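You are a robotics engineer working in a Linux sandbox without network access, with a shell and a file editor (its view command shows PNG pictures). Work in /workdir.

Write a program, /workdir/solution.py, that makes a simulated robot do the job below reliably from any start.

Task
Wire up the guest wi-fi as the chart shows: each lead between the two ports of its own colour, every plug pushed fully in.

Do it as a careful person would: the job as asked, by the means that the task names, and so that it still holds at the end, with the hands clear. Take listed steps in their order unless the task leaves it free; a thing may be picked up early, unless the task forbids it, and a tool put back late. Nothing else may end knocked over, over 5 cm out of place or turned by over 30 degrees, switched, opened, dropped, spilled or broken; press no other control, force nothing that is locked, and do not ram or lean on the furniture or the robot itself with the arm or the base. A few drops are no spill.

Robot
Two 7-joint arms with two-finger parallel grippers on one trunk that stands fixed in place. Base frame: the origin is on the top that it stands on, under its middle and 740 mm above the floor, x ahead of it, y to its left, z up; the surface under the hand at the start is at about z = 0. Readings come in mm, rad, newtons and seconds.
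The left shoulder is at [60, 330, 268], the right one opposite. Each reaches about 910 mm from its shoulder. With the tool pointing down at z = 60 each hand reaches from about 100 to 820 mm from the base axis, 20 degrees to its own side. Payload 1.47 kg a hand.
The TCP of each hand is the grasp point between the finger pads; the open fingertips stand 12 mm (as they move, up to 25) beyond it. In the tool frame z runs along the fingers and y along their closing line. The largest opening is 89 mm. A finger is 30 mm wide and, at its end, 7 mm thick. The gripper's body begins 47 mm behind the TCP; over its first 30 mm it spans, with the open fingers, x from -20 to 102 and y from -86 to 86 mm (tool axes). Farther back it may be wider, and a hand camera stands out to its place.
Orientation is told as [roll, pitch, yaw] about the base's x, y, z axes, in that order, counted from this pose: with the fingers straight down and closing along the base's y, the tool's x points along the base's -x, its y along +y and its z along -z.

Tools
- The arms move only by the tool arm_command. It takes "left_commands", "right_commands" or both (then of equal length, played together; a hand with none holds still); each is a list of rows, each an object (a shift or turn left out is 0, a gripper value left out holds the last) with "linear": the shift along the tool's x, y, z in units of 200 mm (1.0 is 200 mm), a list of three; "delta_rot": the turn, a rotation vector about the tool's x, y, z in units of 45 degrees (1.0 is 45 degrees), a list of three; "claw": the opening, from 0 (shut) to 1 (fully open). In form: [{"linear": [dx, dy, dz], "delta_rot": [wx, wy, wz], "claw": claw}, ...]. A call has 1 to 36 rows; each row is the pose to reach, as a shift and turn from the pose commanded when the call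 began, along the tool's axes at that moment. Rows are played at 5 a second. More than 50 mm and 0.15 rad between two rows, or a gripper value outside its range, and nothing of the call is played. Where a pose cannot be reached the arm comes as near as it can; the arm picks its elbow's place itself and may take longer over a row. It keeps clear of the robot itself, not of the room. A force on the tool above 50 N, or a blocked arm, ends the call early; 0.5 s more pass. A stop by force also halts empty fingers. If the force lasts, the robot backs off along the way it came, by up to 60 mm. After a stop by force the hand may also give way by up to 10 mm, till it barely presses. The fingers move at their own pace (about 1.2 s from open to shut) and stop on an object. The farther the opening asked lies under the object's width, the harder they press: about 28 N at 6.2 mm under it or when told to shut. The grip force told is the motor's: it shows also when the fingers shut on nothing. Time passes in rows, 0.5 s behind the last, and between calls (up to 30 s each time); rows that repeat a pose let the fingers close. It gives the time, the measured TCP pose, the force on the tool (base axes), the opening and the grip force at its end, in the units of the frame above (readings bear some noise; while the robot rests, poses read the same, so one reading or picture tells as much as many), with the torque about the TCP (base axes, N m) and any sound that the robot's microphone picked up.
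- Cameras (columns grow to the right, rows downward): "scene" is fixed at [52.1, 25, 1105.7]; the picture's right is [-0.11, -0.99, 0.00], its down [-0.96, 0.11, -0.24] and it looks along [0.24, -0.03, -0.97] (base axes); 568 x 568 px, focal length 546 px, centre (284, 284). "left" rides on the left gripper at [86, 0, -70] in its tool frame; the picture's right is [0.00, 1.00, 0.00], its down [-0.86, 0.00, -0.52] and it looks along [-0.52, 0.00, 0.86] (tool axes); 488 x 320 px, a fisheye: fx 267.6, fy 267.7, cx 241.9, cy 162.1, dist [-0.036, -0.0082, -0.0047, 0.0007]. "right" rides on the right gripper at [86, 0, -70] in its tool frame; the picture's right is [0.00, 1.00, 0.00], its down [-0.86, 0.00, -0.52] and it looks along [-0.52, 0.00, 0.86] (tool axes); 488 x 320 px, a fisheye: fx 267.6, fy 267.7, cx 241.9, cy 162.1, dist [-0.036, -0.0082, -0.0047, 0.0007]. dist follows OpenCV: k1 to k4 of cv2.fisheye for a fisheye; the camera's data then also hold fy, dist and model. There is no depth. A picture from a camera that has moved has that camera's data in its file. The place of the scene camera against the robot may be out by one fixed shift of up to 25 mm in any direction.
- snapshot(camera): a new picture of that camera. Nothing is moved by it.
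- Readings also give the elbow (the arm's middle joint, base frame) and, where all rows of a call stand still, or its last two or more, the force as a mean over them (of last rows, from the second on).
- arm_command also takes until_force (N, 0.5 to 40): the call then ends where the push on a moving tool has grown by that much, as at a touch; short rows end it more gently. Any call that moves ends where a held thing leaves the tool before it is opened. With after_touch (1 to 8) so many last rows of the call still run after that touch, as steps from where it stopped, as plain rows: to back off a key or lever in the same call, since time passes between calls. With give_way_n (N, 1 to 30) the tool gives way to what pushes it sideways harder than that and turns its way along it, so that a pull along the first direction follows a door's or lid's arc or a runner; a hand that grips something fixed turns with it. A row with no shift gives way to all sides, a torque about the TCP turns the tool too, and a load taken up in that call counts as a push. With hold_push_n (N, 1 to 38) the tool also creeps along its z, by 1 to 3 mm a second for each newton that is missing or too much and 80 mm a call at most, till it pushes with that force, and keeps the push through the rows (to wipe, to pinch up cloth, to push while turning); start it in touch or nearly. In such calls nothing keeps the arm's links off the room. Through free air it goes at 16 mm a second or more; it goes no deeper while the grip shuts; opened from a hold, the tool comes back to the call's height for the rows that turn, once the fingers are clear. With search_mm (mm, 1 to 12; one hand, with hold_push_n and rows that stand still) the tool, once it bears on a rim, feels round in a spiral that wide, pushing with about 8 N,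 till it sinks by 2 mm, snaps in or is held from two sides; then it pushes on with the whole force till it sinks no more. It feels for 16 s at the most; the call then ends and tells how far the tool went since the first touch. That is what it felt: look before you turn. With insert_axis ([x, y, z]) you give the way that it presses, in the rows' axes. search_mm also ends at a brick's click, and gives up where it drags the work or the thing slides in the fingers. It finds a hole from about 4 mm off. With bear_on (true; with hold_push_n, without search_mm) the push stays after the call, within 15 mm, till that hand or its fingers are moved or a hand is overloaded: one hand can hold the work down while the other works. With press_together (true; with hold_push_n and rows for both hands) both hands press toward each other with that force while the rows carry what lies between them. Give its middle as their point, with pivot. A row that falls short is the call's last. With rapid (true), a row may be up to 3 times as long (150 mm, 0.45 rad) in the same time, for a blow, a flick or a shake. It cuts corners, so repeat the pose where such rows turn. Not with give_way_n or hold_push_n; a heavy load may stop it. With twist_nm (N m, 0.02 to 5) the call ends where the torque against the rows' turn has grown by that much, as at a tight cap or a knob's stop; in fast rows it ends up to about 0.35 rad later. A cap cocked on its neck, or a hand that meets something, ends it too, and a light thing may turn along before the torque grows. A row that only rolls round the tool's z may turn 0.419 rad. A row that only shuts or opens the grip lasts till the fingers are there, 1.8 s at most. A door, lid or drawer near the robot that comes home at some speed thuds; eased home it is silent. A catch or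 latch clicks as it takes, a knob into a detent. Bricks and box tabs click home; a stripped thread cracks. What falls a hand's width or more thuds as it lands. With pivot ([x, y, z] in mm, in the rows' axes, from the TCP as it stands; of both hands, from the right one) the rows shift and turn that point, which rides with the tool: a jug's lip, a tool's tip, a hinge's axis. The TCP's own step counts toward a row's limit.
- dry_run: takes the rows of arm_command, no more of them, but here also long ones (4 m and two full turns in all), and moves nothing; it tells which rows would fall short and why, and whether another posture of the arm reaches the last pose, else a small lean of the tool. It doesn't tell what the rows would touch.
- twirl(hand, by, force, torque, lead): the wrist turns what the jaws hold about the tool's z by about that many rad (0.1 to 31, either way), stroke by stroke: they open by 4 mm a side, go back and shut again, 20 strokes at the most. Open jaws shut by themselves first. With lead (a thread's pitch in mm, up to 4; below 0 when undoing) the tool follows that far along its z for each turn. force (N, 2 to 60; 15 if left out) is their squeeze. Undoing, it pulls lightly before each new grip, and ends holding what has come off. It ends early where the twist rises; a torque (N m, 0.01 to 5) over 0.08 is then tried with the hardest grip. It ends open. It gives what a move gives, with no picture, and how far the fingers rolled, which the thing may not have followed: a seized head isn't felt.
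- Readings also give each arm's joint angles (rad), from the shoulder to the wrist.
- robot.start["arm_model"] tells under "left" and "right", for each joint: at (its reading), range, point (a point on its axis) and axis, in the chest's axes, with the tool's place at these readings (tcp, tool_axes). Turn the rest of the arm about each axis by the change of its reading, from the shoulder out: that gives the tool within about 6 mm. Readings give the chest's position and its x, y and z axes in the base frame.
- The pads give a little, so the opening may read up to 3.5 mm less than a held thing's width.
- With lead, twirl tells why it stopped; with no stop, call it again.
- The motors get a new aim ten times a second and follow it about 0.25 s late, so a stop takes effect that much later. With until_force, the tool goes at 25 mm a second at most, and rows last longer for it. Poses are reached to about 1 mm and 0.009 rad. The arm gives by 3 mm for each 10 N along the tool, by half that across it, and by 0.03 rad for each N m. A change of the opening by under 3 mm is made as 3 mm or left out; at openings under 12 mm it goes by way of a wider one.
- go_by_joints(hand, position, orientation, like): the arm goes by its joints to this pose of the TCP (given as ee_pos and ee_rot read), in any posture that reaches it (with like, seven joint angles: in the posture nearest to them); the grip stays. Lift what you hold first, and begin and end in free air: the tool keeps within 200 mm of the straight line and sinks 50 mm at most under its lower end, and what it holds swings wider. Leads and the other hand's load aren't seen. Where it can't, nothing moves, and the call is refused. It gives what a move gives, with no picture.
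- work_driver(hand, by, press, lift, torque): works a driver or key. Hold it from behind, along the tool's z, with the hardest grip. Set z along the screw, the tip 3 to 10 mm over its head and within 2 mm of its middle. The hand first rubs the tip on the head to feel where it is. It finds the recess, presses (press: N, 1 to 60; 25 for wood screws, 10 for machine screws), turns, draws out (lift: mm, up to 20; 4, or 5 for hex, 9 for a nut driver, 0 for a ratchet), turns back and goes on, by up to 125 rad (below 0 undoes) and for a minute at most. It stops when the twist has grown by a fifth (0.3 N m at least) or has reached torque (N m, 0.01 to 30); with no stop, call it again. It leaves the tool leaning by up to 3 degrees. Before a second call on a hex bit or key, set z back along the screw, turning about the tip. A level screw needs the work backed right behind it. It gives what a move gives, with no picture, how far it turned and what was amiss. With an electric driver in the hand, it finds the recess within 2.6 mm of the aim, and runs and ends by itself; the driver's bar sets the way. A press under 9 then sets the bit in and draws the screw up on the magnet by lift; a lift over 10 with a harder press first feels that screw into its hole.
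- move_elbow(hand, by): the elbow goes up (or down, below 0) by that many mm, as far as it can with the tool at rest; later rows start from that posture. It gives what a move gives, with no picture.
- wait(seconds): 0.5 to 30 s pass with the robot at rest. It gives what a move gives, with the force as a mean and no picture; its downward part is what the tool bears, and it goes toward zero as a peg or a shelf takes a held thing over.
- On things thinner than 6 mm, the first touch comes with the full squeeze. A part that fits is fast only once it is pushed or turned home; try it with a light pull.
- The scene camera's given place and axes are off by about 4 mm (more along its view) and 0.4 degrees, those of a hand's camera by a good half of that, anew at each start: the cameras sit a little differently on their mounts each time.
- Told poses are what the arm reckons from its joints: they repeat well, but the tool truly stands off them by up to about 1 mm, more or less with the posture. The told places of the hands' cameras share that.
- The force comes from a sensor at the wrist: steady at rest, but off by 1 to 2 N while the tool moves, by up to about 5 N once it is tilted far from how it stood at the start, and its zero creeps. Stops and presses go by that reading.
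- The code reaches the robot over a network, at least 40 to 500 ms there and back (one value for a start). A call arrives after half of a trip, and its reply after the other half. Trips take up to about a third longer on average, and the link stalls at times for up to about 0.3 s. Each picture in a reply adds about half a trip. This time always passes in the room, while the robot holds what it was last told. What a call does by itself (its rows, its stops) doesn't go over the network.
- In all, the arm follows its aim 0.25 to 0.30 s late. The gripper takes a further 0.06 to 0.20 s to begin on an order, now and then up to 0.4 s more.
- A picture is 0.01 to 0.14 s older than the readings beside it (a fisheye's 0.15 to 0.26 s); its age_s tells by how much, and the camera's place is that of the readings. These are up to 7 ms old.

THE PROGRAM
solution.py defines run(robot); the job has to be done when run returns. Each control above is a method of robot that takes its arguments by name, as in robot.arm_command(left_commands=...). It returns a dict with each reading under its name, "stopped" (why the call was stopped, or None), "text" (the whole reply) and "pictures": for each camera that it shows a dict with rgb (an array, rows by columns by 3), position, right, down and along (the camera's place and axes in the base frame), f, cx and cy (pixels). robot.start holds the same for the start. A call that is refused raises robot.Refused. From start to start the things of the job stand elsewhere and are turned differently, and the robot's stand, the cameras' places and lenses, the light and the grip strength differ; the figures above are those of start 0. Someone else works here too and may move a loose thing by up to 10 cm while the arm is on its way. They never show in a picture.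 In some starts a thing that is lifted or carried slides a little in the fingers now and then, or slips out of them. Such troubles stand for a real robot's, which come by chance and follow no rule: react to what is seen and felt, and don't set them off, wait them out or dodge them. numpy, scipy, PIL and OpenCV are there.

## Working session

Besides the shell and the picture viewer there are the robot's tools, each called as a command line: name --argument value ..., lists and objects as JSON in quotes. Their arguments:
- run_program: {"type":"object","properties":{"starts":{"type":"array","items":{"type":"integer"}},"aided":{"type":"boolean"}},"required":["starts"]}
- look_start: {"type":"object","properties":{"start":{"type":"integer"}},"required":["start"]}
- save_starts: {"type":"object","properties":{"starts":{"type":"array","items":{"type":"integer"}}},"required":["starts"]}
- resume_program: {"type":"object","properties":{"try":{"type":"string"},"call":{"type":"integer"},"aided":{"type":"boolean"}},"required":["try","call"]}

Start 0 reads:
time_s: 0.0
left_ee_pos: [347.6, 180.5, 354.2]
left_ee_rot: [0.0, 0.0, 0.0]
left_wrist_force: [0.0, 0.0, 0.0]
left_torque: [0.0, 0.0, 0.0]
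left_width: 88.7
left_finger_force: 0.1
left_joint angles: [1.091, -0.588, -0.431, 2.154, -0.236, 1.534, -2.407]
left_elbow: [23.3, 448.9, 538.1]
right_ee_pos: [371.1, -124.8, 386.0]
right_ee_rot: [0.0, 0.0, 0.0]
right_wrist_force: [0.0, 0.0, 0.0]
right_torque: [0.0, 0.0, 0.0]
right_width: 88.7
right_finger_force: 0.0
right_joint angles: [1.019, -0.363, -0.34, 1.925, -0.119, 1.56, -2.44]
right_elbow: [44.9, -387.9, 560.0]
chest position: [-0.1, -0.1, 267.8]
chest axes: [[1.0, 0.0, 0.0], [0.0, 1.0, 0.0], [0.0, 0.0, 1.0]]
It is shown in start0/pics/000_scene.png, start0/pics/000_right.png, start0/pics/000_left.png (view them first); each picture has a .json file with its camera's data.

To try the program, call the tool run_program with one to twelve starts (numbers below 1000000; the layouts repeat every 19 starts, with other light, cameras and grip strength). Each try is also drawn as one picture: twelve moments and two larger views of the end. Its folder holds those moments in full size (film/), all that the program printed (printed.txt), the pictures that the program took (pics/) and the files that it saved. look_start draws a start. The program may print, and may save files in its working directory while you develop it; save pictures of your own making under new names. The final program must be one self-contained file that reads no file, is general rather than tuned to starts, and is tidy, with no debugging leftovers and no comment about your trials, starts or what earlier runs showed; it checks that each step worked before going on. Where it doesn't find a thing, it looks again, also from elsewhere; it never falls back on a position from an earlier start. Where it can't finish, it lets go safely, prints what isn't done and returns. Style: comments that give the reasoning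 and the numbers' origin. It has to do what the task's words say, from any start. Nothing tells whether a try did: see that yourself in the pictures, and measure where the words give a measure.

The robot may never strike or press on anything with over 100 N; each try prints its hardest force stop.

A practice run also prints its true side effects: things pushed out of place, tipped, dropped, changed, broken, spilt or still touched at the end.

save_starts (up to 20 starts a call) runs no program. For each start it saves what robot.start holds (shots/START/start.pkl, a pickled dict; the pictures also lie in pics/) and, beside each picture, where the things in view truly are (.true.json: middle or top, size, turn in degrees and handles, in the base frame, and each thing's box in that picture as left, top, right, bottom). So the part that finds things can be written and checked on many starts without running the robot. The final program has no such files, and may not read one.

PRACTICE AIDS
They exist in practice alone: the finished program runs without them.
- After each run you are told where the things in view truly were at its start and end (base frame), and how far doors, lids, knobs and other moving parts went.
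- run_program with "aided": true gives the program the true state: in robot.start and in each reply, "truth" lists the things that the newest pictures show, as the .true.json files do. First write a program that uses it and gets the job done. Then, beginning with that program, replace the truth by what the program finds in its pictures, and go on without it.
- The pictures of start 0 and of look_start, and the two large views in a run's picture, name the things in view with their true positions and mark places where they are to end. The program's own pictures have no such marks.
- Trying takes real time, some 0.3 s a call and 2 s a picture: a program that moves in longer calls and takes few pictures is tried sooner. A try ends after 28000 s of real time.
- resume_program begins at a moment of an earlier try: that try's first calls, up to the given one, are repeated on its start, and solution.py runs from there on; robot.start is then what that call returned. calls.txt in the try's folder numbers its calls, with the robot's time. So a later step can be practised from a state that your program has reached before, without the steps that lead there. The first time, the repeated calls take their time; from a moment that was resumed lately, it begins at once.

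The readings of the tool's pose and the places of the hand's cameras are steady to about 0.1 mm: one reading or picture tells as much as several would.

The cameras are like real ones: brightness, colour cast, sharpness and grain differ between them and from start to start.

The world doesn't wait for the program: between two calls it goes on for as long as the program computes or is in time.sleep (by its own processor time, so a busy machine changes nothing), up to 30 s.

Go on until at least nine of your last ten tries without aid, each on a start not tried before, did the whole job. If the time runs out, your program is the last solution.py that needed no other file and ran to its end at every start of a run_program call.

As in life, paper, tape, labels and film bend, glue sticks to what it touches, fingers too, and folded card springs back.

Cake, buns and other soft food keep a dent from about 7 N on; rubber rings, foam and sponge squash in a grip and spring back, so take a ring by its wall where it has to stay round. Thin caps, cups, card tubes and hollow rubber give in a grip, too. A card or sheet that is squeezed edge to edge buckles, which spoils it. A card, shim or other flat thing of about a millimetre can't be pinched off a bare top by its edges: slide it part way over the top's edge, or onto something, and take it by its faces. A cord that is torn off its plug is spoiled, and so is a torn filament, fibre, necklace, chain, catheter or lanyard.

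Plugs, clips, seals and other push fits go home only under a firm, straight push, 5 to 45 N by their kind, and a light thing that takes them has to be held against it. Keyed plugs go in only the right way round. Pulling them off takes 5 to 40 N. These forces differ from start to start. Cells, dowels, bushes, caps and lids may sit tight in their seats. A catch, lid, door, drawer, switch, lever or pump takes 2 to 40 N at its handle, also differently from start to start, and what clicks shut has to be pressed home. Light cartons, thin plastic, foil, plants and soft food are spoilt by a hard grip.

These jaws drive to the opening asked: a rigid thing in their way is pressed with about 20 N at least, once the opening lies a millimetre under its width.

```bash
cd /workdir; ls -laR . | head -50; cat start0/pics/*.json; nproc; python3 -V
```

```text
.:
total 16
drwxr-xr-x  4 agent agent 4096 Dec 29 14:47 .
drwxr-xr-x 22 root  root  4096 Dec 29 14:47 ..
drwxr-xr-x  2 agent agent 4096 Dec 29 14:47 pics
drwxr-xr-x  3 agent agent 4096 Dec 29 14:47 start0

./pics:
total 8
drwxr-xr-x 2 agent agent 4096 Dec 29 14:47 .
drwxr-xr-x 4 agent agent 4096 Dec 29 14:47 ..

./start0:
total 12
drwxr-xr-x 3 agent agent 4096 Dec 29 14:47 .
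drwxr-xr-x 4 agent agent 4096 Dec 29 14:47 ..
drwxr-xr-x 2 agent agent 4096 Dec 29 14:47 pics

./start0/pics:
total 936
drwxr-xr-x 2 agent agent   4096 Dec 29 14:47 .
drwxr-xr-x 3 agent agent   4096 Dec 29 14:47 ..
-rw-r--r-- 1 agent agent    267 Jan  1  1970 000_left.json
-rw-r--r-- 1 agent agent 256125 Jan  1  1970 000_left.png
-rw-r--r-- 1 agent agent    269 Jan  1  1970 000_right.json
-rw-r--r-- 1 agent agent 262798 Jan  1  1970 000_right.png
-rw-r--r-- 1 agent agent    194 Jan  1  1970 000_scene.json
-rw-r--r-- 1 agent agent 412568 Jan  1  1970 000_scene.png
{"position": [262.4, 180.7, 423.9], "right": [0.0011, 1.0, 0.0017], "down": [0.855, -0.0018, 0.5186], "along": [0.5186, 0.0009, -0.855], "f": 267.6, "cx": 241.9, "cy": 162.1, "fy": 267.7, "dist": [-0.036, -0.0082, -0.0047, 0.0007], "model": "fisheye", "age_s": 0.186}{"position": [285.3, -125.3, 455.9], "right": [0.001, 1.0, 0.0009], "down": [0.8556, -0.0013, 0.5178], "along": [0.5178, 0.0002, -0.8556], "f": 267.6, "cx": 241.9, "cy": 162.1, "fy": 267.7, "dist": [-0.036, -0.0082, -0.0047, 0.0007], "model": "fisheye", "age_s": 0.229}{"position": [52.1, 25.0, 1105.7], "right": [-0.1106, -0.9939, 0.0], "down": [-0.9636, 0.1073, -0.245], "along": [0.2435, -0.0271, -0.9695], "f": 546.0, "cx": 284.0, "cy": 284.0, "age_s": 0.042}2
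Python 3.13.15
```

View /workdir/start0/pics/000_scene.png

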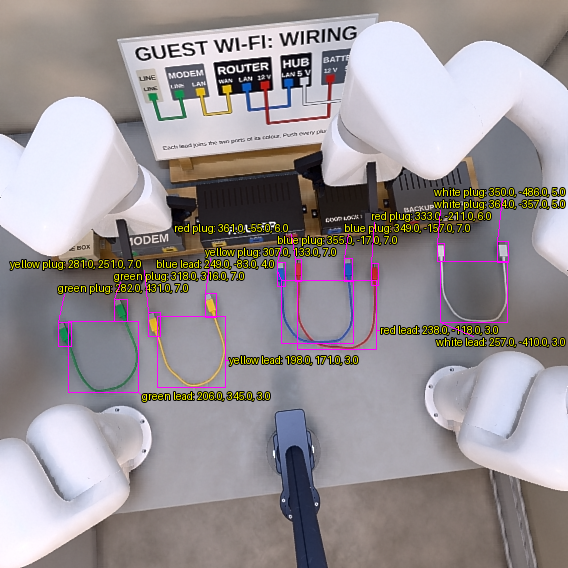

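View /workdir/start0/pics/000_right.png

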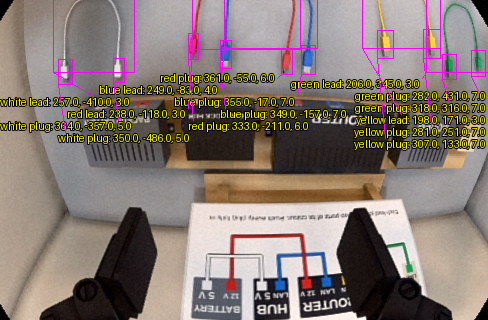

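View /workdir/start0/pics/000_left.png

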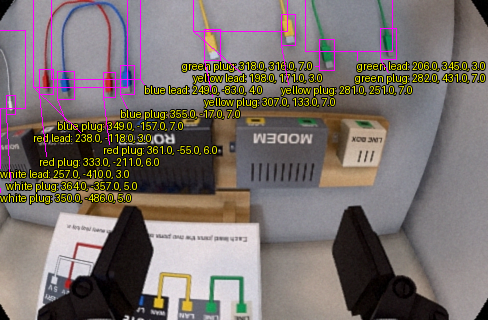

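save_starts --starts '[0,1,2,3,4,5,6,7,8,9,10,11,12,13,14,15,16,17,18]'

```text
shots/0: start.pkl, pics/000_scene.true.json, pics/000_right.true.json, pics/000_left.true.json
shots/1: start.pkl, pics/000_scene.true.json, pics/000_right.true.json, pics/000_left.true.json
shots/2: start.pkl, pics/000_scene.true.json, pics/000_right.true.json, pics/000_left.true.json
shots/3: start.pkl, pics/000_scene.true.json, pics/000_right.true.json, pics/000_left.true.json
shots/4: start.pkl, pics/000_scene.true.json, pics/000_right.true.json, pics/000_left.true.json
shots/5: start.pkl, pics/000_scene.true.json, pics/000_right.true.json, pics/000_left.true.json
shots/6: start.pkl, pics/000_scene.true.json, pics/000_right.true.json, pics/000_left.true.json
shots/7: start.pkl, pics/000_scene.true.json, pics/000_right.true.json, pics/000_left.true.json
shots/8: start.pkl, pics/000_scene.true.json, pics/000_right.true.json, pics/000_left.true.json
shots/9: start.pkl, pics/000_scene.true.json, pics/000_right.true.json, pics/000_left.true.json
shots/10: start.pkl, pics/000_scene.true.json, pics/000_right.true.json, pics/000_left.true.json
shots/11: start.pkl, pics/000_scene.true.json, pics/000_right.true.json, pics/000_left.true.json
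shots/12: start.pkl, pics/000_scene.true.json, pics/000_right.true.json, pics/000_left.true.json
shots/13: start.pkl, pics/000_scene.true.json, pics/000_right.true.json, pics/000_left.true.json
shots/14: start.pkl, pics/000_scene.true.json, pics/000_right.true.json, pics/000_left.true.json
shots/15: start.pkl, pics/000_scene.true.json, pics/000_right.true.json, pics/000_left.true.json
shots/16: start.pkl, pics/000_scene.true.json, pics/000_right.true.json, pics/000_left.true.json
shots/17: start.pkl, pics/000_scene.true.json, pics/000_right.true.json, pics/000_left.true.json
shots/18: start.pkl, pics/000_scene.true.json, pics/000_right.true.json, pics/000_left.true.json
```

```bash
cd /workdir; ls shots/0/pics; cat shots/0/pics/000_scene.true.json; echo; python3 -c "
import pickle
d=pickle.load(open('shots/0/start.pkl','rb'))
for k,v in d.items():
    if k!='pictures': print(k, repr(v))
for k,v in d['pictures'].items(): print(k,{a:(b if a!='rgb' else b.shape) for a,b in v.items()})
"; pip list 2>/dev/null
```

```text
000_left.json
000_left.png
000_left.true.json
000_right.json
000_right.png
000_right.true.json
000_scene.json
000_scene.png
000_scene.true.json
{"time_s": 0.0, "things": [{"name": "green lead", "centre": [206.0, 345.0, 3.0], "corners": [[256.0, 423.0, 7.0], [159.0, 375.0, 2.0], [190.0, 295.0, 2.0], [291.0, 308.0, 7.0]], "top_z": 7.0, "box": [68, 321, 138, 392]}, {"name": "green plug", "centre": [282.0, 431.0, 7.0], "size": [15.0, 13.0, 39.0], "yaw": -73.0, "tilt": 90, "foot_top_z": [0.0, 13.0], "box": [58, 322, 71, 346]}, {"name": "green plug", "centre": [318.0, 316.0, 7.0], "size": [15.0, 13.0, 39.0], "yaw": -73.0, "tilt": 90, "foot_top_z": [0.0, 13.0], "box": [114, 299, 127, 321]}, {"name": "yellow lead", "centre": [198.0, 171.0, 3.0], "corners": [[254.0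, 245.0, 7.0], [151.0, 195.0, 2.0], [175.0, 125.0, 2.0], [280.0, 127.0, 7.0]], "top_z": 7.0, "box": [157, 316, 225, 387]}, {"name": "yellow plug", "centre": [281.0, 251.0, 7.0], "size": [15.0, 13.0, 39.0], "yaw": -77.0, "tilt": 90, "foot_top_z": [0.0, 13.0], "box": [148, 312, 160, 336]}, {"name": "yellow plug", "centre": [307.0, 133.0, 7.0], "size": [15.0, 13.0, 39.0], "yaw": -77.0, "tilt": 90, "foot_top_z": [0.0, 13.0], "box": [205, 293, 216, 317]}, {"name": "blue lead", "centre": [249.0, -83.0, 4.0], "corners": [[218.0, -32.0, 4.0], [205.0, -126.0, 4.0], [322.0, -156.0, 7.0], [328.0, -16.0, 7.0]], "top_z": 7.0, "box": [281, 280, 353, 343]}, {"name": "blue plug", "centre": [355.0, -17.0, 7.0], "size": [15.0, 13.0, 39.0], "yaw": -92.0, "tilt": 90, "foot_top_z": [0.0, 13.0], "box": [277, 262, 285, 286]}, {"name": "blue plug", "centre": [349.0, -157.0, 7.0], "size": [15.0, 13.0, 39.0], "yaw": -92.0, "tilt": 90, "foot_top_z": [0.0, 13.0], "box": [344, 258, 352, 281]}, {"name": "red lead", "centre": [238.0, -118.0, 3.0], "corners": [[211.0, -60.0, 2.0], [193.0, -171.0, 2.0], [308.0, -208.0, 6.0], [335.0, -52.0, 6.0]], "top_z": 6.0, "box": [297, 280, 376, 349]}, {"name": "red plug", "centre": [361.0, -55.0, 6.0], "size": [12.0, 12.0, 36.0], "yaw": -97.0, "tilt": 90, "foot_top_z": [0.0, 12.0], "box": [295, 259, 301, 281]}, {"name": "red plug", "centre": [333.0, -211.0, 6.0], "size": [12.0, 12.0, 36.0], "yaw": -98.0, "tilt": 90, "foot_top_z": [0.0, 12.0], "box": [371, 263, 378, 285]}, {"name": "white lead", "centre": [257.0, -410.0, 3.0], "corners": [[222.0, -365.0, 2.0], [208.0, -447.0, 2.0], [325.0, -483.0, 5.0], [341.0, -354.0, 5.0]], "top_z": 5.0, "box": [440, 261, 507, 322]}, {"name": "white plug", "centre": [364.0, -357.0, 5.0], "size": [13.0, 9.0, 30.0], "yaw": -96.0, "tilt":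 90, "foot_top_z": [0.0, 9.0], "box": [437, 243, 444, 261]}, {"name": "white plug", "centre": [350.0, -486.0, 5.0], "size": [17.0, 10.0, 35.0], "yaw": -96.0, "tilt": 90, "foot_top_z": [0.0, 10.0], "box": [497, 241, 508, 262]}]}
stopped None
text 'time_s: 0.0\nleft_ee_pos: [347.6, 180.5, 354.2]\nleft_ee_rot: [0.0, 0.0, 0.0]\nleft_wrist_force: [0.0, 0.0, 0.0]\nleft_torque: [0.0, 0.0, 0.0]\nleft_width: 88.7\nleft_finger_force: 0.1\nleft_joint angles: [1.091, -0.588, -0.431, 2.154, -0.236, 1.534, -2.407]\nleft_elbow: [23.3, 448.9, 538.1]\nright_ee_pos: [371.1, -124.8, 386.0]\nright_ee_rot: [0.0, 0.0, 0.0]\nright_wrist_force: [0.0, 0.0, 0.0]\nright_torque: [0.0, 0.0, 0.0]\nright_width: 88.7\nright_finger_force: 0.0\nright_joint angles: [1.019, -0.363, -0.34, 1.925, -0.119, 1.56, -2.44]\nright_elbow: [44.9, -387.9, 560.0]\nchest position: [-0.1, -0.1, 267.8]\nchest axes: [[1.0, 0.0, 0.0], [0.0, 1.0, 0.0], [0.0, 0.0, 1.0]]'
time_s 0.0
left_ee_pos [347.6, 180.5, 354.2]
left_ee_rot [0.0, 0.0, 0.0]
left_wrist_force [0.0, 0.0, 0.0]
left_torque [0.0, 0.0, 0.0]
left_width 88.7
left_finger_force 0.1
left_joint angles [1.091, -0.588, -0.431, 2.154, -0.236, 1.534, -2.407]
left_elbow [23.3, 448.9, 538.1]
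right_ee_pos [371.1, -124.8, 386.0]
right_ee_rot [0.0, 0.0, 0.0]
right_wrist_force [0.0, 0.0, 0.0]
right_torque [0.0, 0.0, 0.0]
right_width 88.7
right_finger_force 0.0
right_joint angles [1.019, -0.363, -0.34, 1.925, -0.119, 1.56, -2.44]
right_elbow [44.9, -387.9, 560.0]
chest position [-0.1, -0.1, 267.8]
chest axes [[1.0, 0.0, 0.0], [0.0, 1.0, 0.0], [0.0, 0.0, 1.0]]
arm_model {'left': {'at': [1.09101, -0.588, -0.4311, 2.15321, -0.23492, 1.53397, -2.40768], 'range': [[-3.05433, 3.05433], [-2.02458, 2.05949], [-3.05433, 3.05433], [-0.05236, 3.15905], [-3.05433, 3.05433], [-1.65806, 3.10669], [-3.05433, 3.05433]], 'point': [[60.0, 330.0, 0.0], [60.0, 330.0, 0.0], [-15.0, 474.2, 243.8], [22.8, 449.1, 270.3], [291.0, 231.2, 333.0], [291.0, 231.2, 333.0], [347.4, 180.4, 236.0]], 'axis': [[0.0, 0.0, -1.0], [0.8871, 0.4616, 0.0], [0.256, -0.4921, -0.8321], [0.6454, 0.7278, -0.2318], [-0.7418, 0.6696, 0.0369], [0.6701, 0.7423, 0.0009], [-0.0005, -0.0007, 1.0]], 'slides': [False, False, False, False, False, False, False], 'tcp': [347.5, 180.5, 86.2], 'tool_axes': [[-1.0, 0.0004, -0.0005], [0.0004, 1.0, 0.0007], [0.0005, 0.0007, -1.0]]}, 'right': {'at': [1.01945, -0.36233, -0.34069, 1.92475, -0.11851, 1.56032, -2.44067], 'range': [[-3.05433, 3.05433], [-2.02458, 2.05949], [-3.05433, 3.05433], [-0.05236, 3.15905], [-3.05433, 3.05433], [-1.65806, 3.10669], [-3.05433, 3.05433]], 'point': [[60.0, -330.0, 0.0], [60.0, -330.0, 0.0], [5.6, -418.5, 274.0], [44.8, -388.2, 291.6], [313.1, -173.9, 364.8], [313.1, -173.9, 364.8], [371.2, -124.9, 267.8]], 'axis': [[0.0, 0.0, 1.0], [-0.8518, 0.5239, 0.0], [-0.1857, -0.3019, 0.9351], [-0.6392, 0.7599, 0.1184], [0.7644, 0.6446, -0.0107], [-0.6447, 0.7645, 0.0001], [-0.0003, 0.0, -1.0]], 'slides': [False, False, False, False, False, False, False],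 'tcp': [371.2, -124.9, 118.0], 'tool_axes': [[-1.0, 0.0003, 0.0003], [0.0003, 1.0, 0.0], [-0.0003, 0.0, -1.0]]}}
scene {'position': array([  52.1,   25. , 1105.7]), 'right': array([-0.1106, -0.9939,  0.    ]), 'down': array([-0.9636,  0.1073, -0.245 ]), 'along': array([ 0.2435, -0.0271, -0.9695]), 'f': 546.0, 'cx': 284.0, 'cy': 284.0, 'age_s': 0.042, 'rgb': (568, 568, 3)}
right {'position': array([ 285.3, -125.3,  455.9]), 'right': array([1.e-03, 1.e+00, 9.e-04]), 'down': array([ 0.8556, -0.0013,  0.5178]), 'along': array([ 5.178e-01,  2.000e-04, -8.556e-01]), 'f': 267.6, 'cx': 241.9, 'cy': 162.1, 'fy': 267.7, 'dist': array([-0.036 , -0.0082, -0.0047,  0.0007]), 'model': 'fisheye', 'age_s': 0.229, 'rgb': (320, 488, 3)}
left {'position': array([262.4, 180.7, 423.9]), 'right': array([0.0011, 1.    , 0.0017]), 'down': array([ 0.855 , -0.0018,  0.5186]), 'along': array([ 0.5186,  0.0009, -0.855 ]), 'f': 267.6, 'cx': 241.9, 'cy': 162.1, 'fy': 267.7, 'dist': array([-0.036 , -0.0082, -0.0047,  0.0007]), 'model': 'fisheye', 'age_s': 0.186, 'rgb': (320, 488, 3)}
```

```bash
cd /workdir; mkdir -p view; python3 -c "
from PIL import Image
for g in range(4):
    W=Image.new('RGB',(568*3,568*2))
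    for i in range(6):
        s=g*6+i
        if s>18: break
        W.paste(Image.open(f'shots/{s}/pics/000_scene.png'),(568*(i%3),568*(i//3)))
    W.save(f'view/scene{g}.png')
"
```

```text
(no output)
```

View /workdir/view/scene0.png

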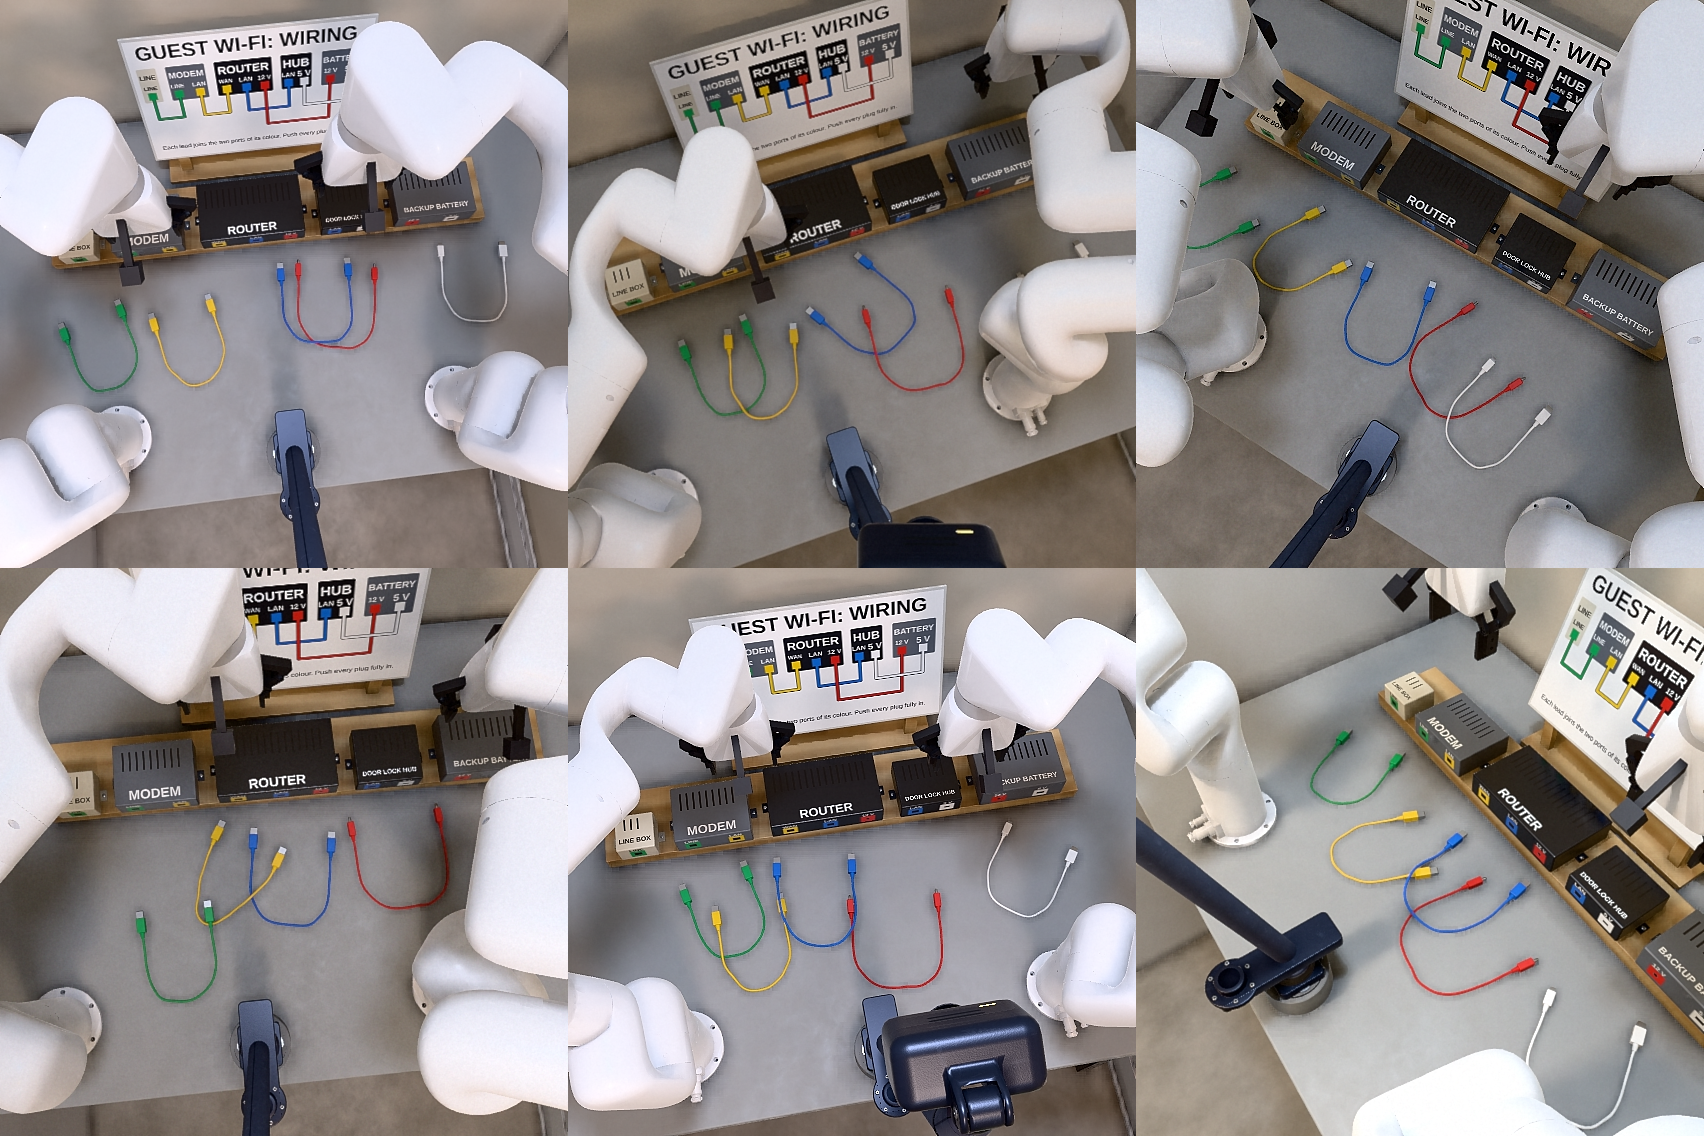

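View /workdir/view/scene1.png

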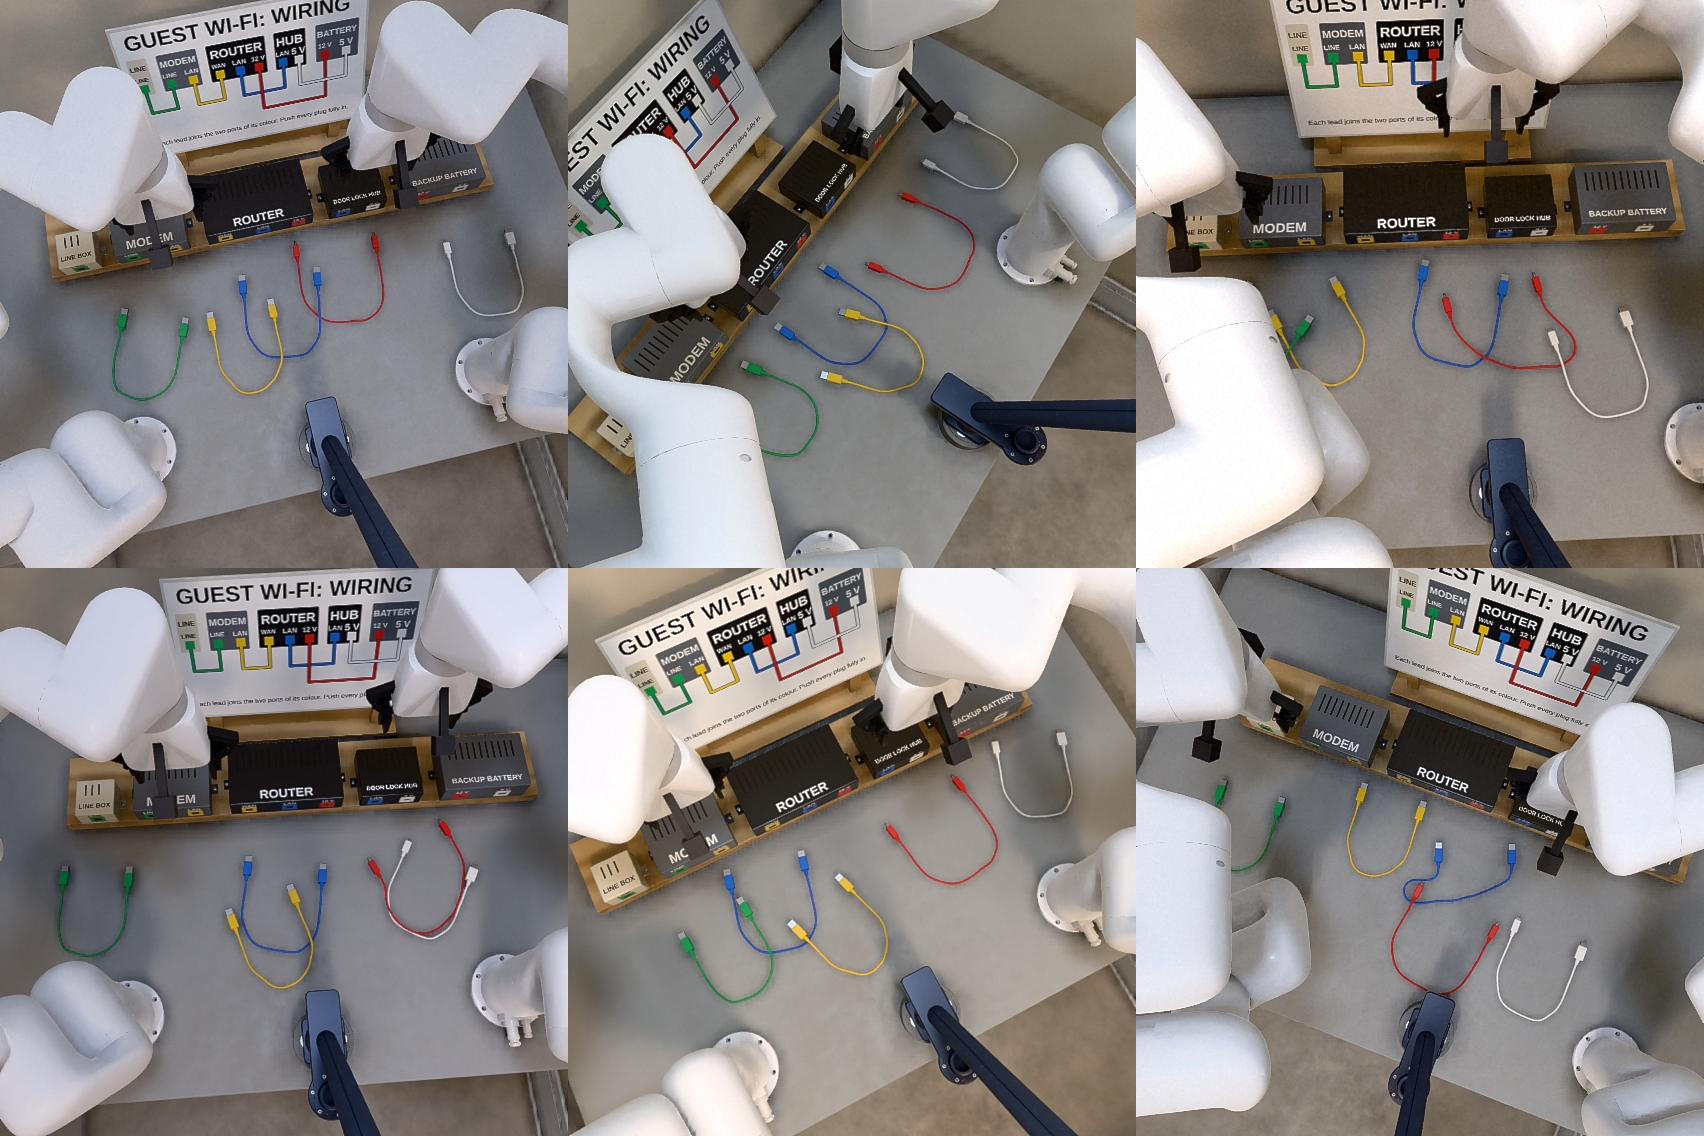

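View /workdir/view/scene2.png

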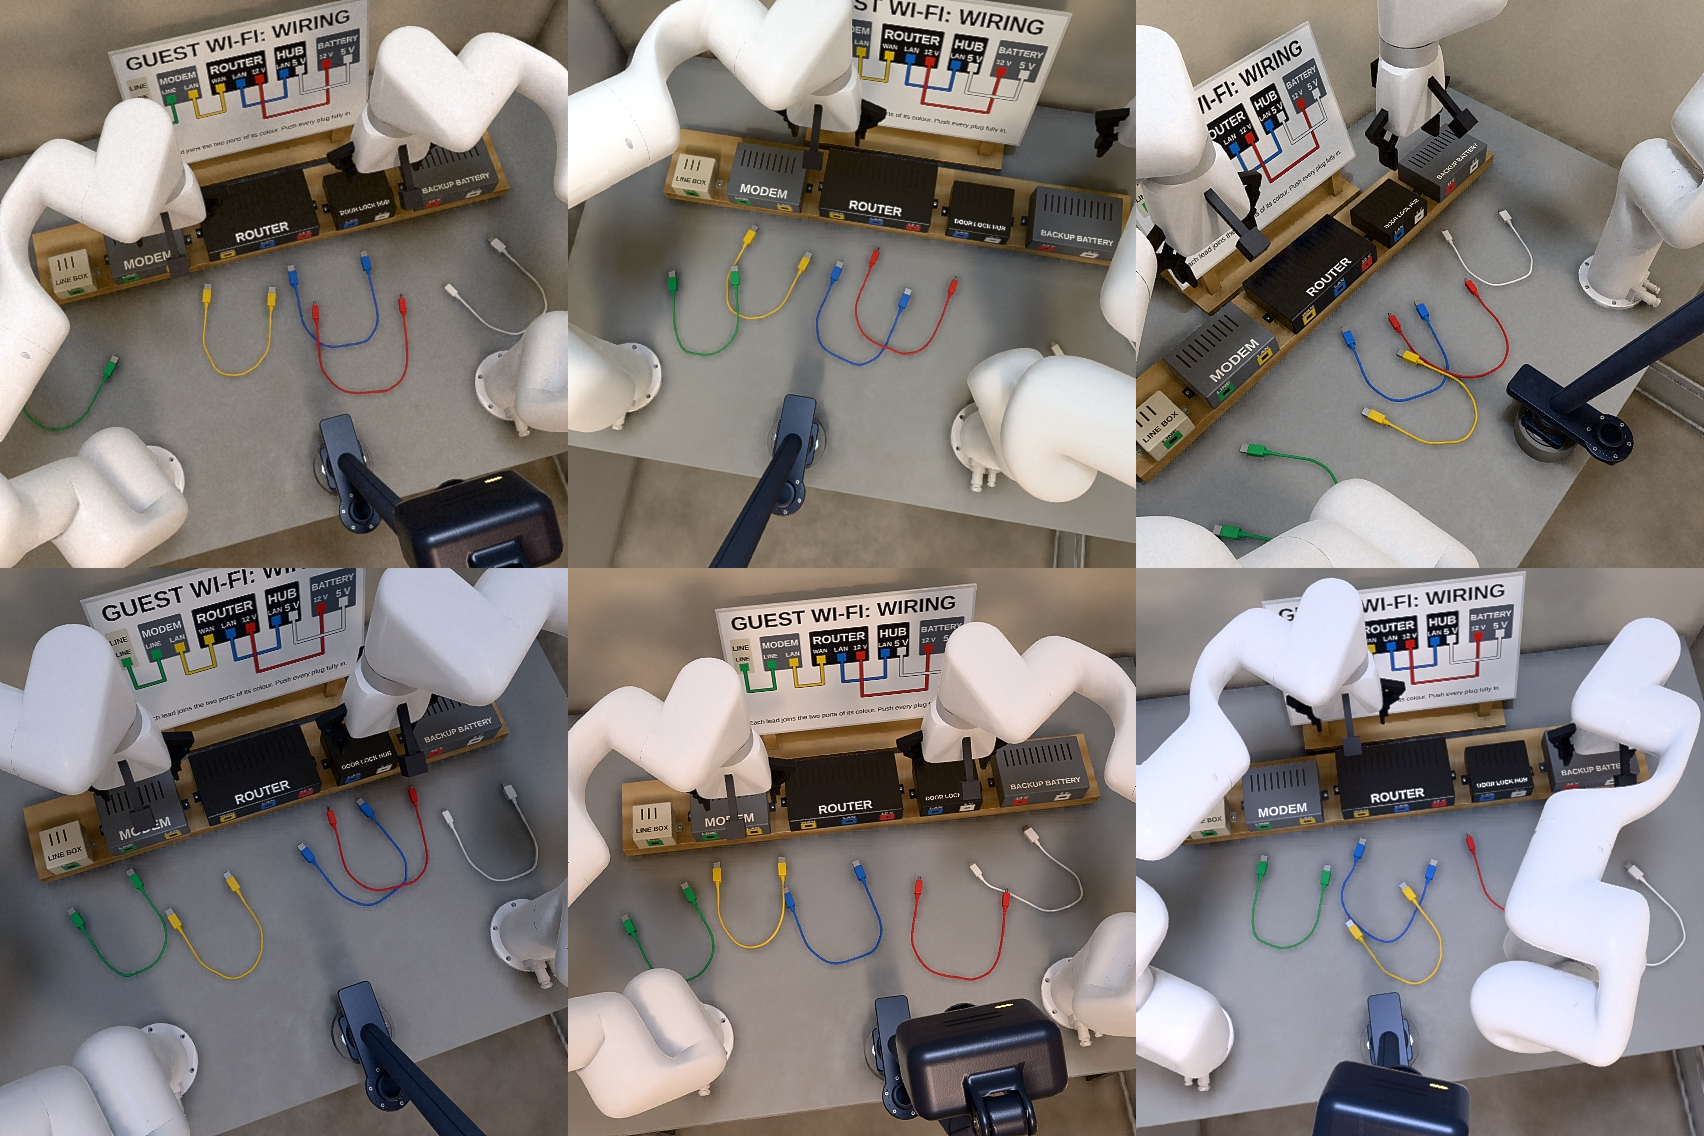

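```bash
cd /workdir; python3 -c "
import json,pickle
for s in range(19):
    T={}
    for c in ['scene','left','right']:
        for t in json.load(open(f'shots/{s}/pics/000_{c}.true.json'))['things']:
            T[(t['name'],tuple(t['centre']))]=t
    d=pickle.load(open(f'shots/{s}/start.pkl','rb'))
    print(s, d['left_ee_pos'],d['left_ee_rot'],d['right_ee_pos'],d['right_ee_rot'],d['chest position'],d['chest axes'][0],d['pictures']['scene']['position'],d['pictures']['scene']['f'],d['pictures']['left']['f'],d['pictures']['left']['rgb'].shape)
    print('   ', ' | '.join(f\"{t['name'][0]} {t['centre'][0]:.0f},{t['centre'][1]:.0f},{t['centre'][2]:.0f} y{t['yaw']:.0f}\"+('' if t['tilt']==90 else f\" t{t['tilt']}\") for k,t in sorted(T.items()) if 'plug' in t['name']))
    o=[k for k in T if 'plug' not in k[0] and 'lead' not in k[0]]
    if o: print(o)
"; python3 -c "
import numpy,scipy,cv2,PIL;print(numpy.__version__,scipy.__version__,cv2.__version__,PIL.__version__)"; python3 -c "import matplotlib"
```

```text
0 [347.6, 180.5, 354.2] [0.0, 0.0, 0.0] [371.1, -124.8, 386.0] [0.0, 0.0, 0.0] [-0.1, -0.1, 267.8] [1.0, 0.0, 0.0] [  52.1   25.  1105.7] 546.0 267.6 (320, 488, 3)
    b 349,-157,7 y-92 | b 355,-17,7 y-92 | g 282,431,7 y-73 | g 318,316,7 y-73 | r 333,-211,6 y-98 | r 361,-55,6 y-97 | w 350,-486,5 y-96 | w 364,-357,5 y-96 | y 281,251,7 y-77 | y 307,133,7 y-77
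1 [317.7, 44.1, 393.1] [-0.002, -0.001, 0.002] [484.7, -421.4, 322.0] [0.0, 0.0, 0.0] [-0.0, 0.0, 268.0] [1.0, 0.0, 0.0] [ -70.9   13.9 1403.7] 775.4 267.6 (320, 488, 3)
    b 300,-23,7 y-58 | b 374,-142,7 y-58 | g 315,222,7 y-85 | g 325,103,7 y-85 | r 260,-273,6 y-94 | r 272,-113,6 y-94 t88 | w 242,-414,5 y-80 | w 265,-542,5 y-80 | y 280,24,7 y-104 | y 308,140,7 y-103
2 [373.8, 381.5, 311.0] [0.0, 0.0, 0.0] [496.7, -65.4, 352.6] [0.0, 0.0, 0.0] [0.0, 0.1, 268.0] [1.0, 0.0, 0.0] [ 124.8  -42.6 1051.7] 575.0 267.6 (320, 488, 3)
    b 292,184,7 y-81 | b 319,64,7 y-79 | g 252,424,7 y-124 | g 319,524,7 y-124 | r 254,-156,6 y-117 | r 330,-15,6 y-117 | w 230,-224,5 y-103 | w 258,-97,5 y-102 | y 276,229,7 y-122 | y 340,330,7 y-122
3 [462.4, -7.0, 359.7] [0.0, 0.001, 0.0] [445.9, -360.0, 290.7] [-0.003, 0.0, -0.001] [-0.1, 0.1, 268.1] [1.0, 0.0, 0.0] [ 115.2  -35.9 1099.2] 614.3 267.6 (320, 488, 3)
    b 332,-157,7 y-98 | b 353,-19,7 y-98 | g 222,191,7 y-86 | g 230,72,7 y-86 | r 357,-196,6 y-86 | r 367,-356,6 y-86 | w 301,-433,5 y-79 | w 327,-560,5 y-79 | y 313,-62,7 y-120 | y 373,42,7 y-120
4 [436.9, 153.7, 294.1] [0.002, 0.0, 0.0] [349.9, -175.8, 361.2] [-0.002, 0.002, 0.0] [0.2, 0.1, 268.1] [1.0, 0.0, 0.0] [-194.6   89.1 1354.7] 773.7 267.6 (320, 488, 3)
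    b 348,-3,7 y-97 | b 365,136,7 y-97 | g 340,310,7 y-77 | g 368,194,7 y-77 | r 255,-147,6 y-95 | r 270,13,6 y-95 | w 297,-415,5 y-126 | w 373,-310,5 y-126 | y 288,257,7 y-88 t88 | y 293,137,7 y-87
5 [370.4, 128.7, 382.9] [0.0, 0.0, -0.002] [411.6, -213.3, 307.4] [0.0, 0.0, -0.002] [0.0, 0.1, 267.9] [1.0, 0.0, 0.0] [ -52.6 -418.4  882.6] 631.2 267.6 (320, 488, 3)
    b 346,77,7 y-80 | b 370,-61,7 y-80 | g 311,399,7 y-64 | g 363,291,7 y-64 | r 297,-169,6 y-99 | r 321,-11,6 y-99 | w 290,-226,5 y-59 | w 357,-337,5 y-59 | y 263,50,7 y-114 | y 312,160,7 y-114
6 [351.6, 171.4, 341.7] [0.0, 0.0, 0.0] [364.8, -142.4, 334.6] [0.0, 0.0, 0.0] [0.1, -0.1, 267.9] [1.0, 0.0, 0.0] [  27.6   69.4 1076. ] 562.2 267.6 (320, 488, 3)
    b 313,-60,7 y-100 t88 | b 330,87,7 y-96 | g 271,214,7 y-111 | g 315,326,7 y-111 | r 362,-191,6 y-95 | r 378,-32,6 y-96 | w 308,-458,5 y-94 | w 316,-329,5 y-94 | y 270,41,7 y-91 | y 270,161,7 y-90
7 [378.5, 100.7, 331.1] [0.004, 0.002, 0.003] [337.8, -197.8, 356.7] [0.002, 0.0, 0.0] [0.0, 0.1, 267.9] [1.0, 0.0, 0.0] [  95.5  213.7 1049. ] 596.7 267.6 (320, 488, 3)
    b 352,52,7 y-89 | b 354,-88,7 y-89 | g 333,255,7 y-77 | g 359,138,7 y-77 | r 289,-142,6 y-80 | r 317,-300,6 y-80 | w 322,-387,5 y-88 | w 328,-517,5 y-88 | y 234,73,7 y-71 | y 274,-40,7 y-72 t88
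8 [341.0, 362.6, 337.6] [0.0, 0.0, 0.0] [462.1, 23.7, 322.7] [0.0, 0.0, 0.0] [-0.0, 0.2, 268.0] [1.0, 0.0, 0.0] [   9.1  116.3 1042.3] 629.1 267.6 (320, 488, 3)
    b 339,-33,7 y-103 | b 372,103,7 y-103 | g 282,307,7 y-123 t87 | g 347,412,7 y-122 | r 311,67,6 y-79 | r 342,-90,6 y-79 | w 244,-108,5 y-77 t88 | w 274,-235,5 y-77 | y 293,360,7 y-63 | y 348,254,7 y-63
9 [346.8, 182.5, 358.3] [-0.002, 0.002, 0.003] [433.0, -161.6, 302.2] [-0.002, 0.002, 0.002] [-0.0, -0.0, 268.0] [1.0, 0.0, 0.0] [ -11.   58. 1042.] 579.1 267.6 (320, 488, 3)
    b 296,-28,7 y-99 | b 321,110,7 y-100 | g 314,332,7 y-95 | g 325,451,7 y-95 | r 305,-123,6 y-65 | r 373,-268,6 y-65 | w 277,-308,5 y-119 | w 340,-194,5 y-119 | y 222,145,7 y-72 | y 260,30,7 y-73 t89
10 [420.4, 195.4, 308.5] [0.0, -0.002, 0.0] [370.6, -126.1, 356.6] [0.0, 0.0, 0.0] [0.2, 0.0, 267.9] [1.0, 0.0, 0.0] [  93.6  116.4 1093.7] 598.4 267.6 (320, 488, 3)
    b 344,77,7 y-102 | b 374,214,7 y-102 | g 304,330,7 y-85 | g 315,210,7 y-84 t89 | r 321,-95,6 y-80 | r 350,-252,6 y-80 | w 338,-478,5 y-109 | w 380,-355,5 y-109 | y 235,142,7 y-72 | y 272,28,7 y-72
11 [369.9, 397.4, 316.5] [0.0, 0.0, -0.002] [388.9, -47.2, 308.2] [0.0, 0.0, 0.0] [-0.1, 0.1, 268.1] [1.0, 0.0, 0.0] [ 150.6   65.  1069. ] 557.0 267.6 (320, 488, 3)
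    b 315,92,7 y-71 | b 361,-40,7 y-71 | g 282,531,7 y-86 | g 290,411,7 y-86 | r 214,-57,6 y-98 | r 235,102,6 y-98 | w 234,-222,5 y-92 | w 238,-93,5 y-92 | y 373,272,7 y-87 | y 379,152,7 y-87
12 [350.5, 174.6, 379.1] [0.0, 0.0, 0.002] [366.1, -138.9, 373.9] [-0.002, 0.0, -0.002] [0.0, 0.0, 267.9] [1.0, 0.0, 0.0] [ -88.9  125.6 1401.1] 780.3 267.6 (320, 488, 3)
    b 354,-148,7 y-93 | b 362,-9,7 y-93 | g 278,352,7 y-130 | g 355,444,7 y-130 | r 257,-190,6 y-101 | r 284,-31,6 y-100 t87 | w 260,-285,5 y-61 | w 322,-398,5 y-61 | y 330,40,7 y-108 | y 367,154,7 y-108
13 [462.5, 16.1, 285.5] [0.0, -0.002, -0.002] [485.8, -432.4, 316.4] [0.0, 0.0, 0.0] [0.1, -0.0, 268.0] [1.0, 0.0, 0.0] [  48.6 -101.7 1079.4] 577.9 267.6 (320, 488, 3)
    b 290,-152,7 y-103 | b 322,-16,7 y-103 | g 251,291,7 y-75 | g 281,176,8 y-74 t89 | r 330,-240,6 y-102 | r 364,-83,6 y-102 | w 238,-443,5 y-51 | w 320,-544,5 y-51 | y 331,48,7 y-107 | y 367,162,7 y-108
14 [415.7, 203.3, 320.5] [0.0, 0.0, 0.0] [372.7, -118.5, 303.2] [0.0, 0.002, 0.0] [0.1, 0.0, 268.0] [1.0, 0.0, 0.0] [-75.1 423.1 893.7] 589.4 267.6 (320, 488, 3)
    b 296,-54,7 y-117 | b 359,71,7 y-117 | g 272,415,7 y-59 | g 333,312,7 y-59 | r 259,-152,6 y-112 | r 319,-4,6 y-112 | w 309,-339,5 y-117 | w 368,-223,5 y-117 | y 227,153,7 y-78 | y 253,36,7 y-78 t88
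15 [415.2, 204.1, 300.4] [0.0, 0.0, 0.0] [373.7, -115.5, 318.4] [0.0, 0.0, 0.002] [-0.1, -0.0, 267.9] [1.0, 0.0, 0.0] [  42.   114.7 1052.5] 599.8 267.6 (320, 488, 3)
    b 323,-15,7 y-70 | b 371,-147,7 y-71 | g 339,405,7 y-73 | g 374,290,7 y-73 | r 369,-242,6 y-97 | r 376,-82,6 y-93 | w 308,-285,5 y-86 | w 317,-415,5 y-86 | y 284,244,7 y-75 | y 315,128,7 y-75
16 [341.1, 192.3, 344.4] [-0.002, -0.002, -0.001] [371.2, -124.5, 319.3] [0.0, 0.0, 0.002] [0.0, -0.1, 268.2] [1.0, 0.0, 0.0] [-170.8   97.9 1350.6] 775.1 267.6 (320, 488, 3)
    b 298,153,7 y-75 | b 334,18,7 y-75 | g 282,442,7 y-66 | g 330,332,7 y-66 | r 248,-242,6 y-106 t91 | r 291,-88,6 y-106 | w 310,-196,5 y-64 | w 368,-313,5 y-64 | y 358,157,7 y-92 | y 362,277,7 y-92
17 [463.2, -7.0, 330.6] [0.0, -0.002, 0.0] [352.7, -367.3, 335.9] [0.0, 0.0, 0.0] [0.1, 0.0, 268.0] [1.0, 0.0, 0.0] [-117.3  -37.4 1375.8] 767.4 267.6 (320, 488, 3)
    b 305,-116,7 y-115 | b 365,11,7 y-115 | g 322,80,7 y-107 | g 356,194,7 y-107 | r 350,-195,6 y-83 | r 370,-354,6 y-83 | w 175,-382,5 y-55 | w 250,-488,5 y-55 | y 211,41,7 y-61 | y 269,-65,7 y-61 t89
18 [359.9, 154.6, 391.7] [-0.002, 0.0, 0.0] [348.7, -178.1, 332.7] [0.0, 0.0, 0.002] [0.1, -0.1, 268.1] [1.0, 0.0, 0.0] [  92.1   -6.5 1110.1] 550.0 267.6 (320, 488, 3)
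    b 319,92,7 y-83 | b 337,-47,7 y-83 | g 287,439,7 y-64 | g 341,332,7 y-63 | r 283,-113,6 y-72 | r 333,-265,6 y-72 | w 359,-326,5 y-83 | w 376,-455,5 y-83 | y 275,156,7 y-114 | y 316,275,7 y-107 t88
2.3.5 1.16.1 4.12.0 12.3.0Traceback (most recent call last):
  File "<string>", line 1, in <module>
    import matplotlib
ModuleNotFoundError: No module named 'matplotlib'
```

```bash
cd /workdir; cat > solution.py <<'EOF'
import numpy as np, pickle
from scipy.spatial.transform import Rotation as Rot
R0=np.diag([-1.,1,-1])
def rot(rpy): return Rot.from_euler('xyz',rpy).as_matrix()@R0
LOG=[]
def run(robot):
    st=dict(robot.start)
    def move(h,p,rpy=(0,0,0),claw=None,step=40,**kw):
        nonlocal st
        p0=np.array(st[h+'_ee_pos']);Ra=rot(st[h+'_ee_rot']);Rb=rot(rpy)
        d=Ra.T@(np.array(p,float)-p0); w=Rot.from_matrix(Ra.T@Rb).as_rotvec()
        n=max(1,int(np.ceil(np.linalg.norm(d)/step)),int(np.ceil(np.linalg.norm(w)/.12)))
        rows=[]
        for i in range(1,n+1):
            r=dict(linear=list(d*i/n/200),delta_rot=list(w*i/n/(np.pi/4)))
            if claw is not None: r['claw']=claw
            rows.append(r)
        if not kw: rows+= [rows[-1]]*2
        st=robot.arm_command(**{h+'_commands':rows},**kw)
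        LOG.append(st)
        print(h,p,rpy,'->',st[h+'_ee_pos'],st[h+'_ee_rot'],st[h+'_wrist_force'],st[h+'_width'],st['stopped'],list(st['pictures']),st['time_s'])
    move('left',(340,330,200),claw=.3)
    print(st['text']); print(list(st.keys()))
    move('left',(340,330,100))
    move('left',(380,330,100))
    move('left',(360,330,60))
    move('left',(360,330,100),(0,-.5,0))
    move('left',(380,130,100),(0,-.5,0))
    move('left',(300,130,60))
    move('left',(300,330,250))
    move('right',(380,-80,100),(0,-.5,0),claw=.3)
    move('right',(380,-220,100),(0,-.5,0))
    move('right',(380,-350,100),(0,-.5,0))
    move('right',(350,-350,60))
    move('right',(250,-260,60))
    move('right',(250,-260,0),until_force=5)
    move('right',(250,-260,60),claw=1)
    move('right',(250,-260,0),until_force=5)
    move('right',(250,-260,60),claw=.15)
    move('right',(250,-260,0),until_force=5)
    move('right',(250,-260,160))
    pickle.dump(LOG,open('log.pkl','wb'))
EOF
```

```text
(no output)
```

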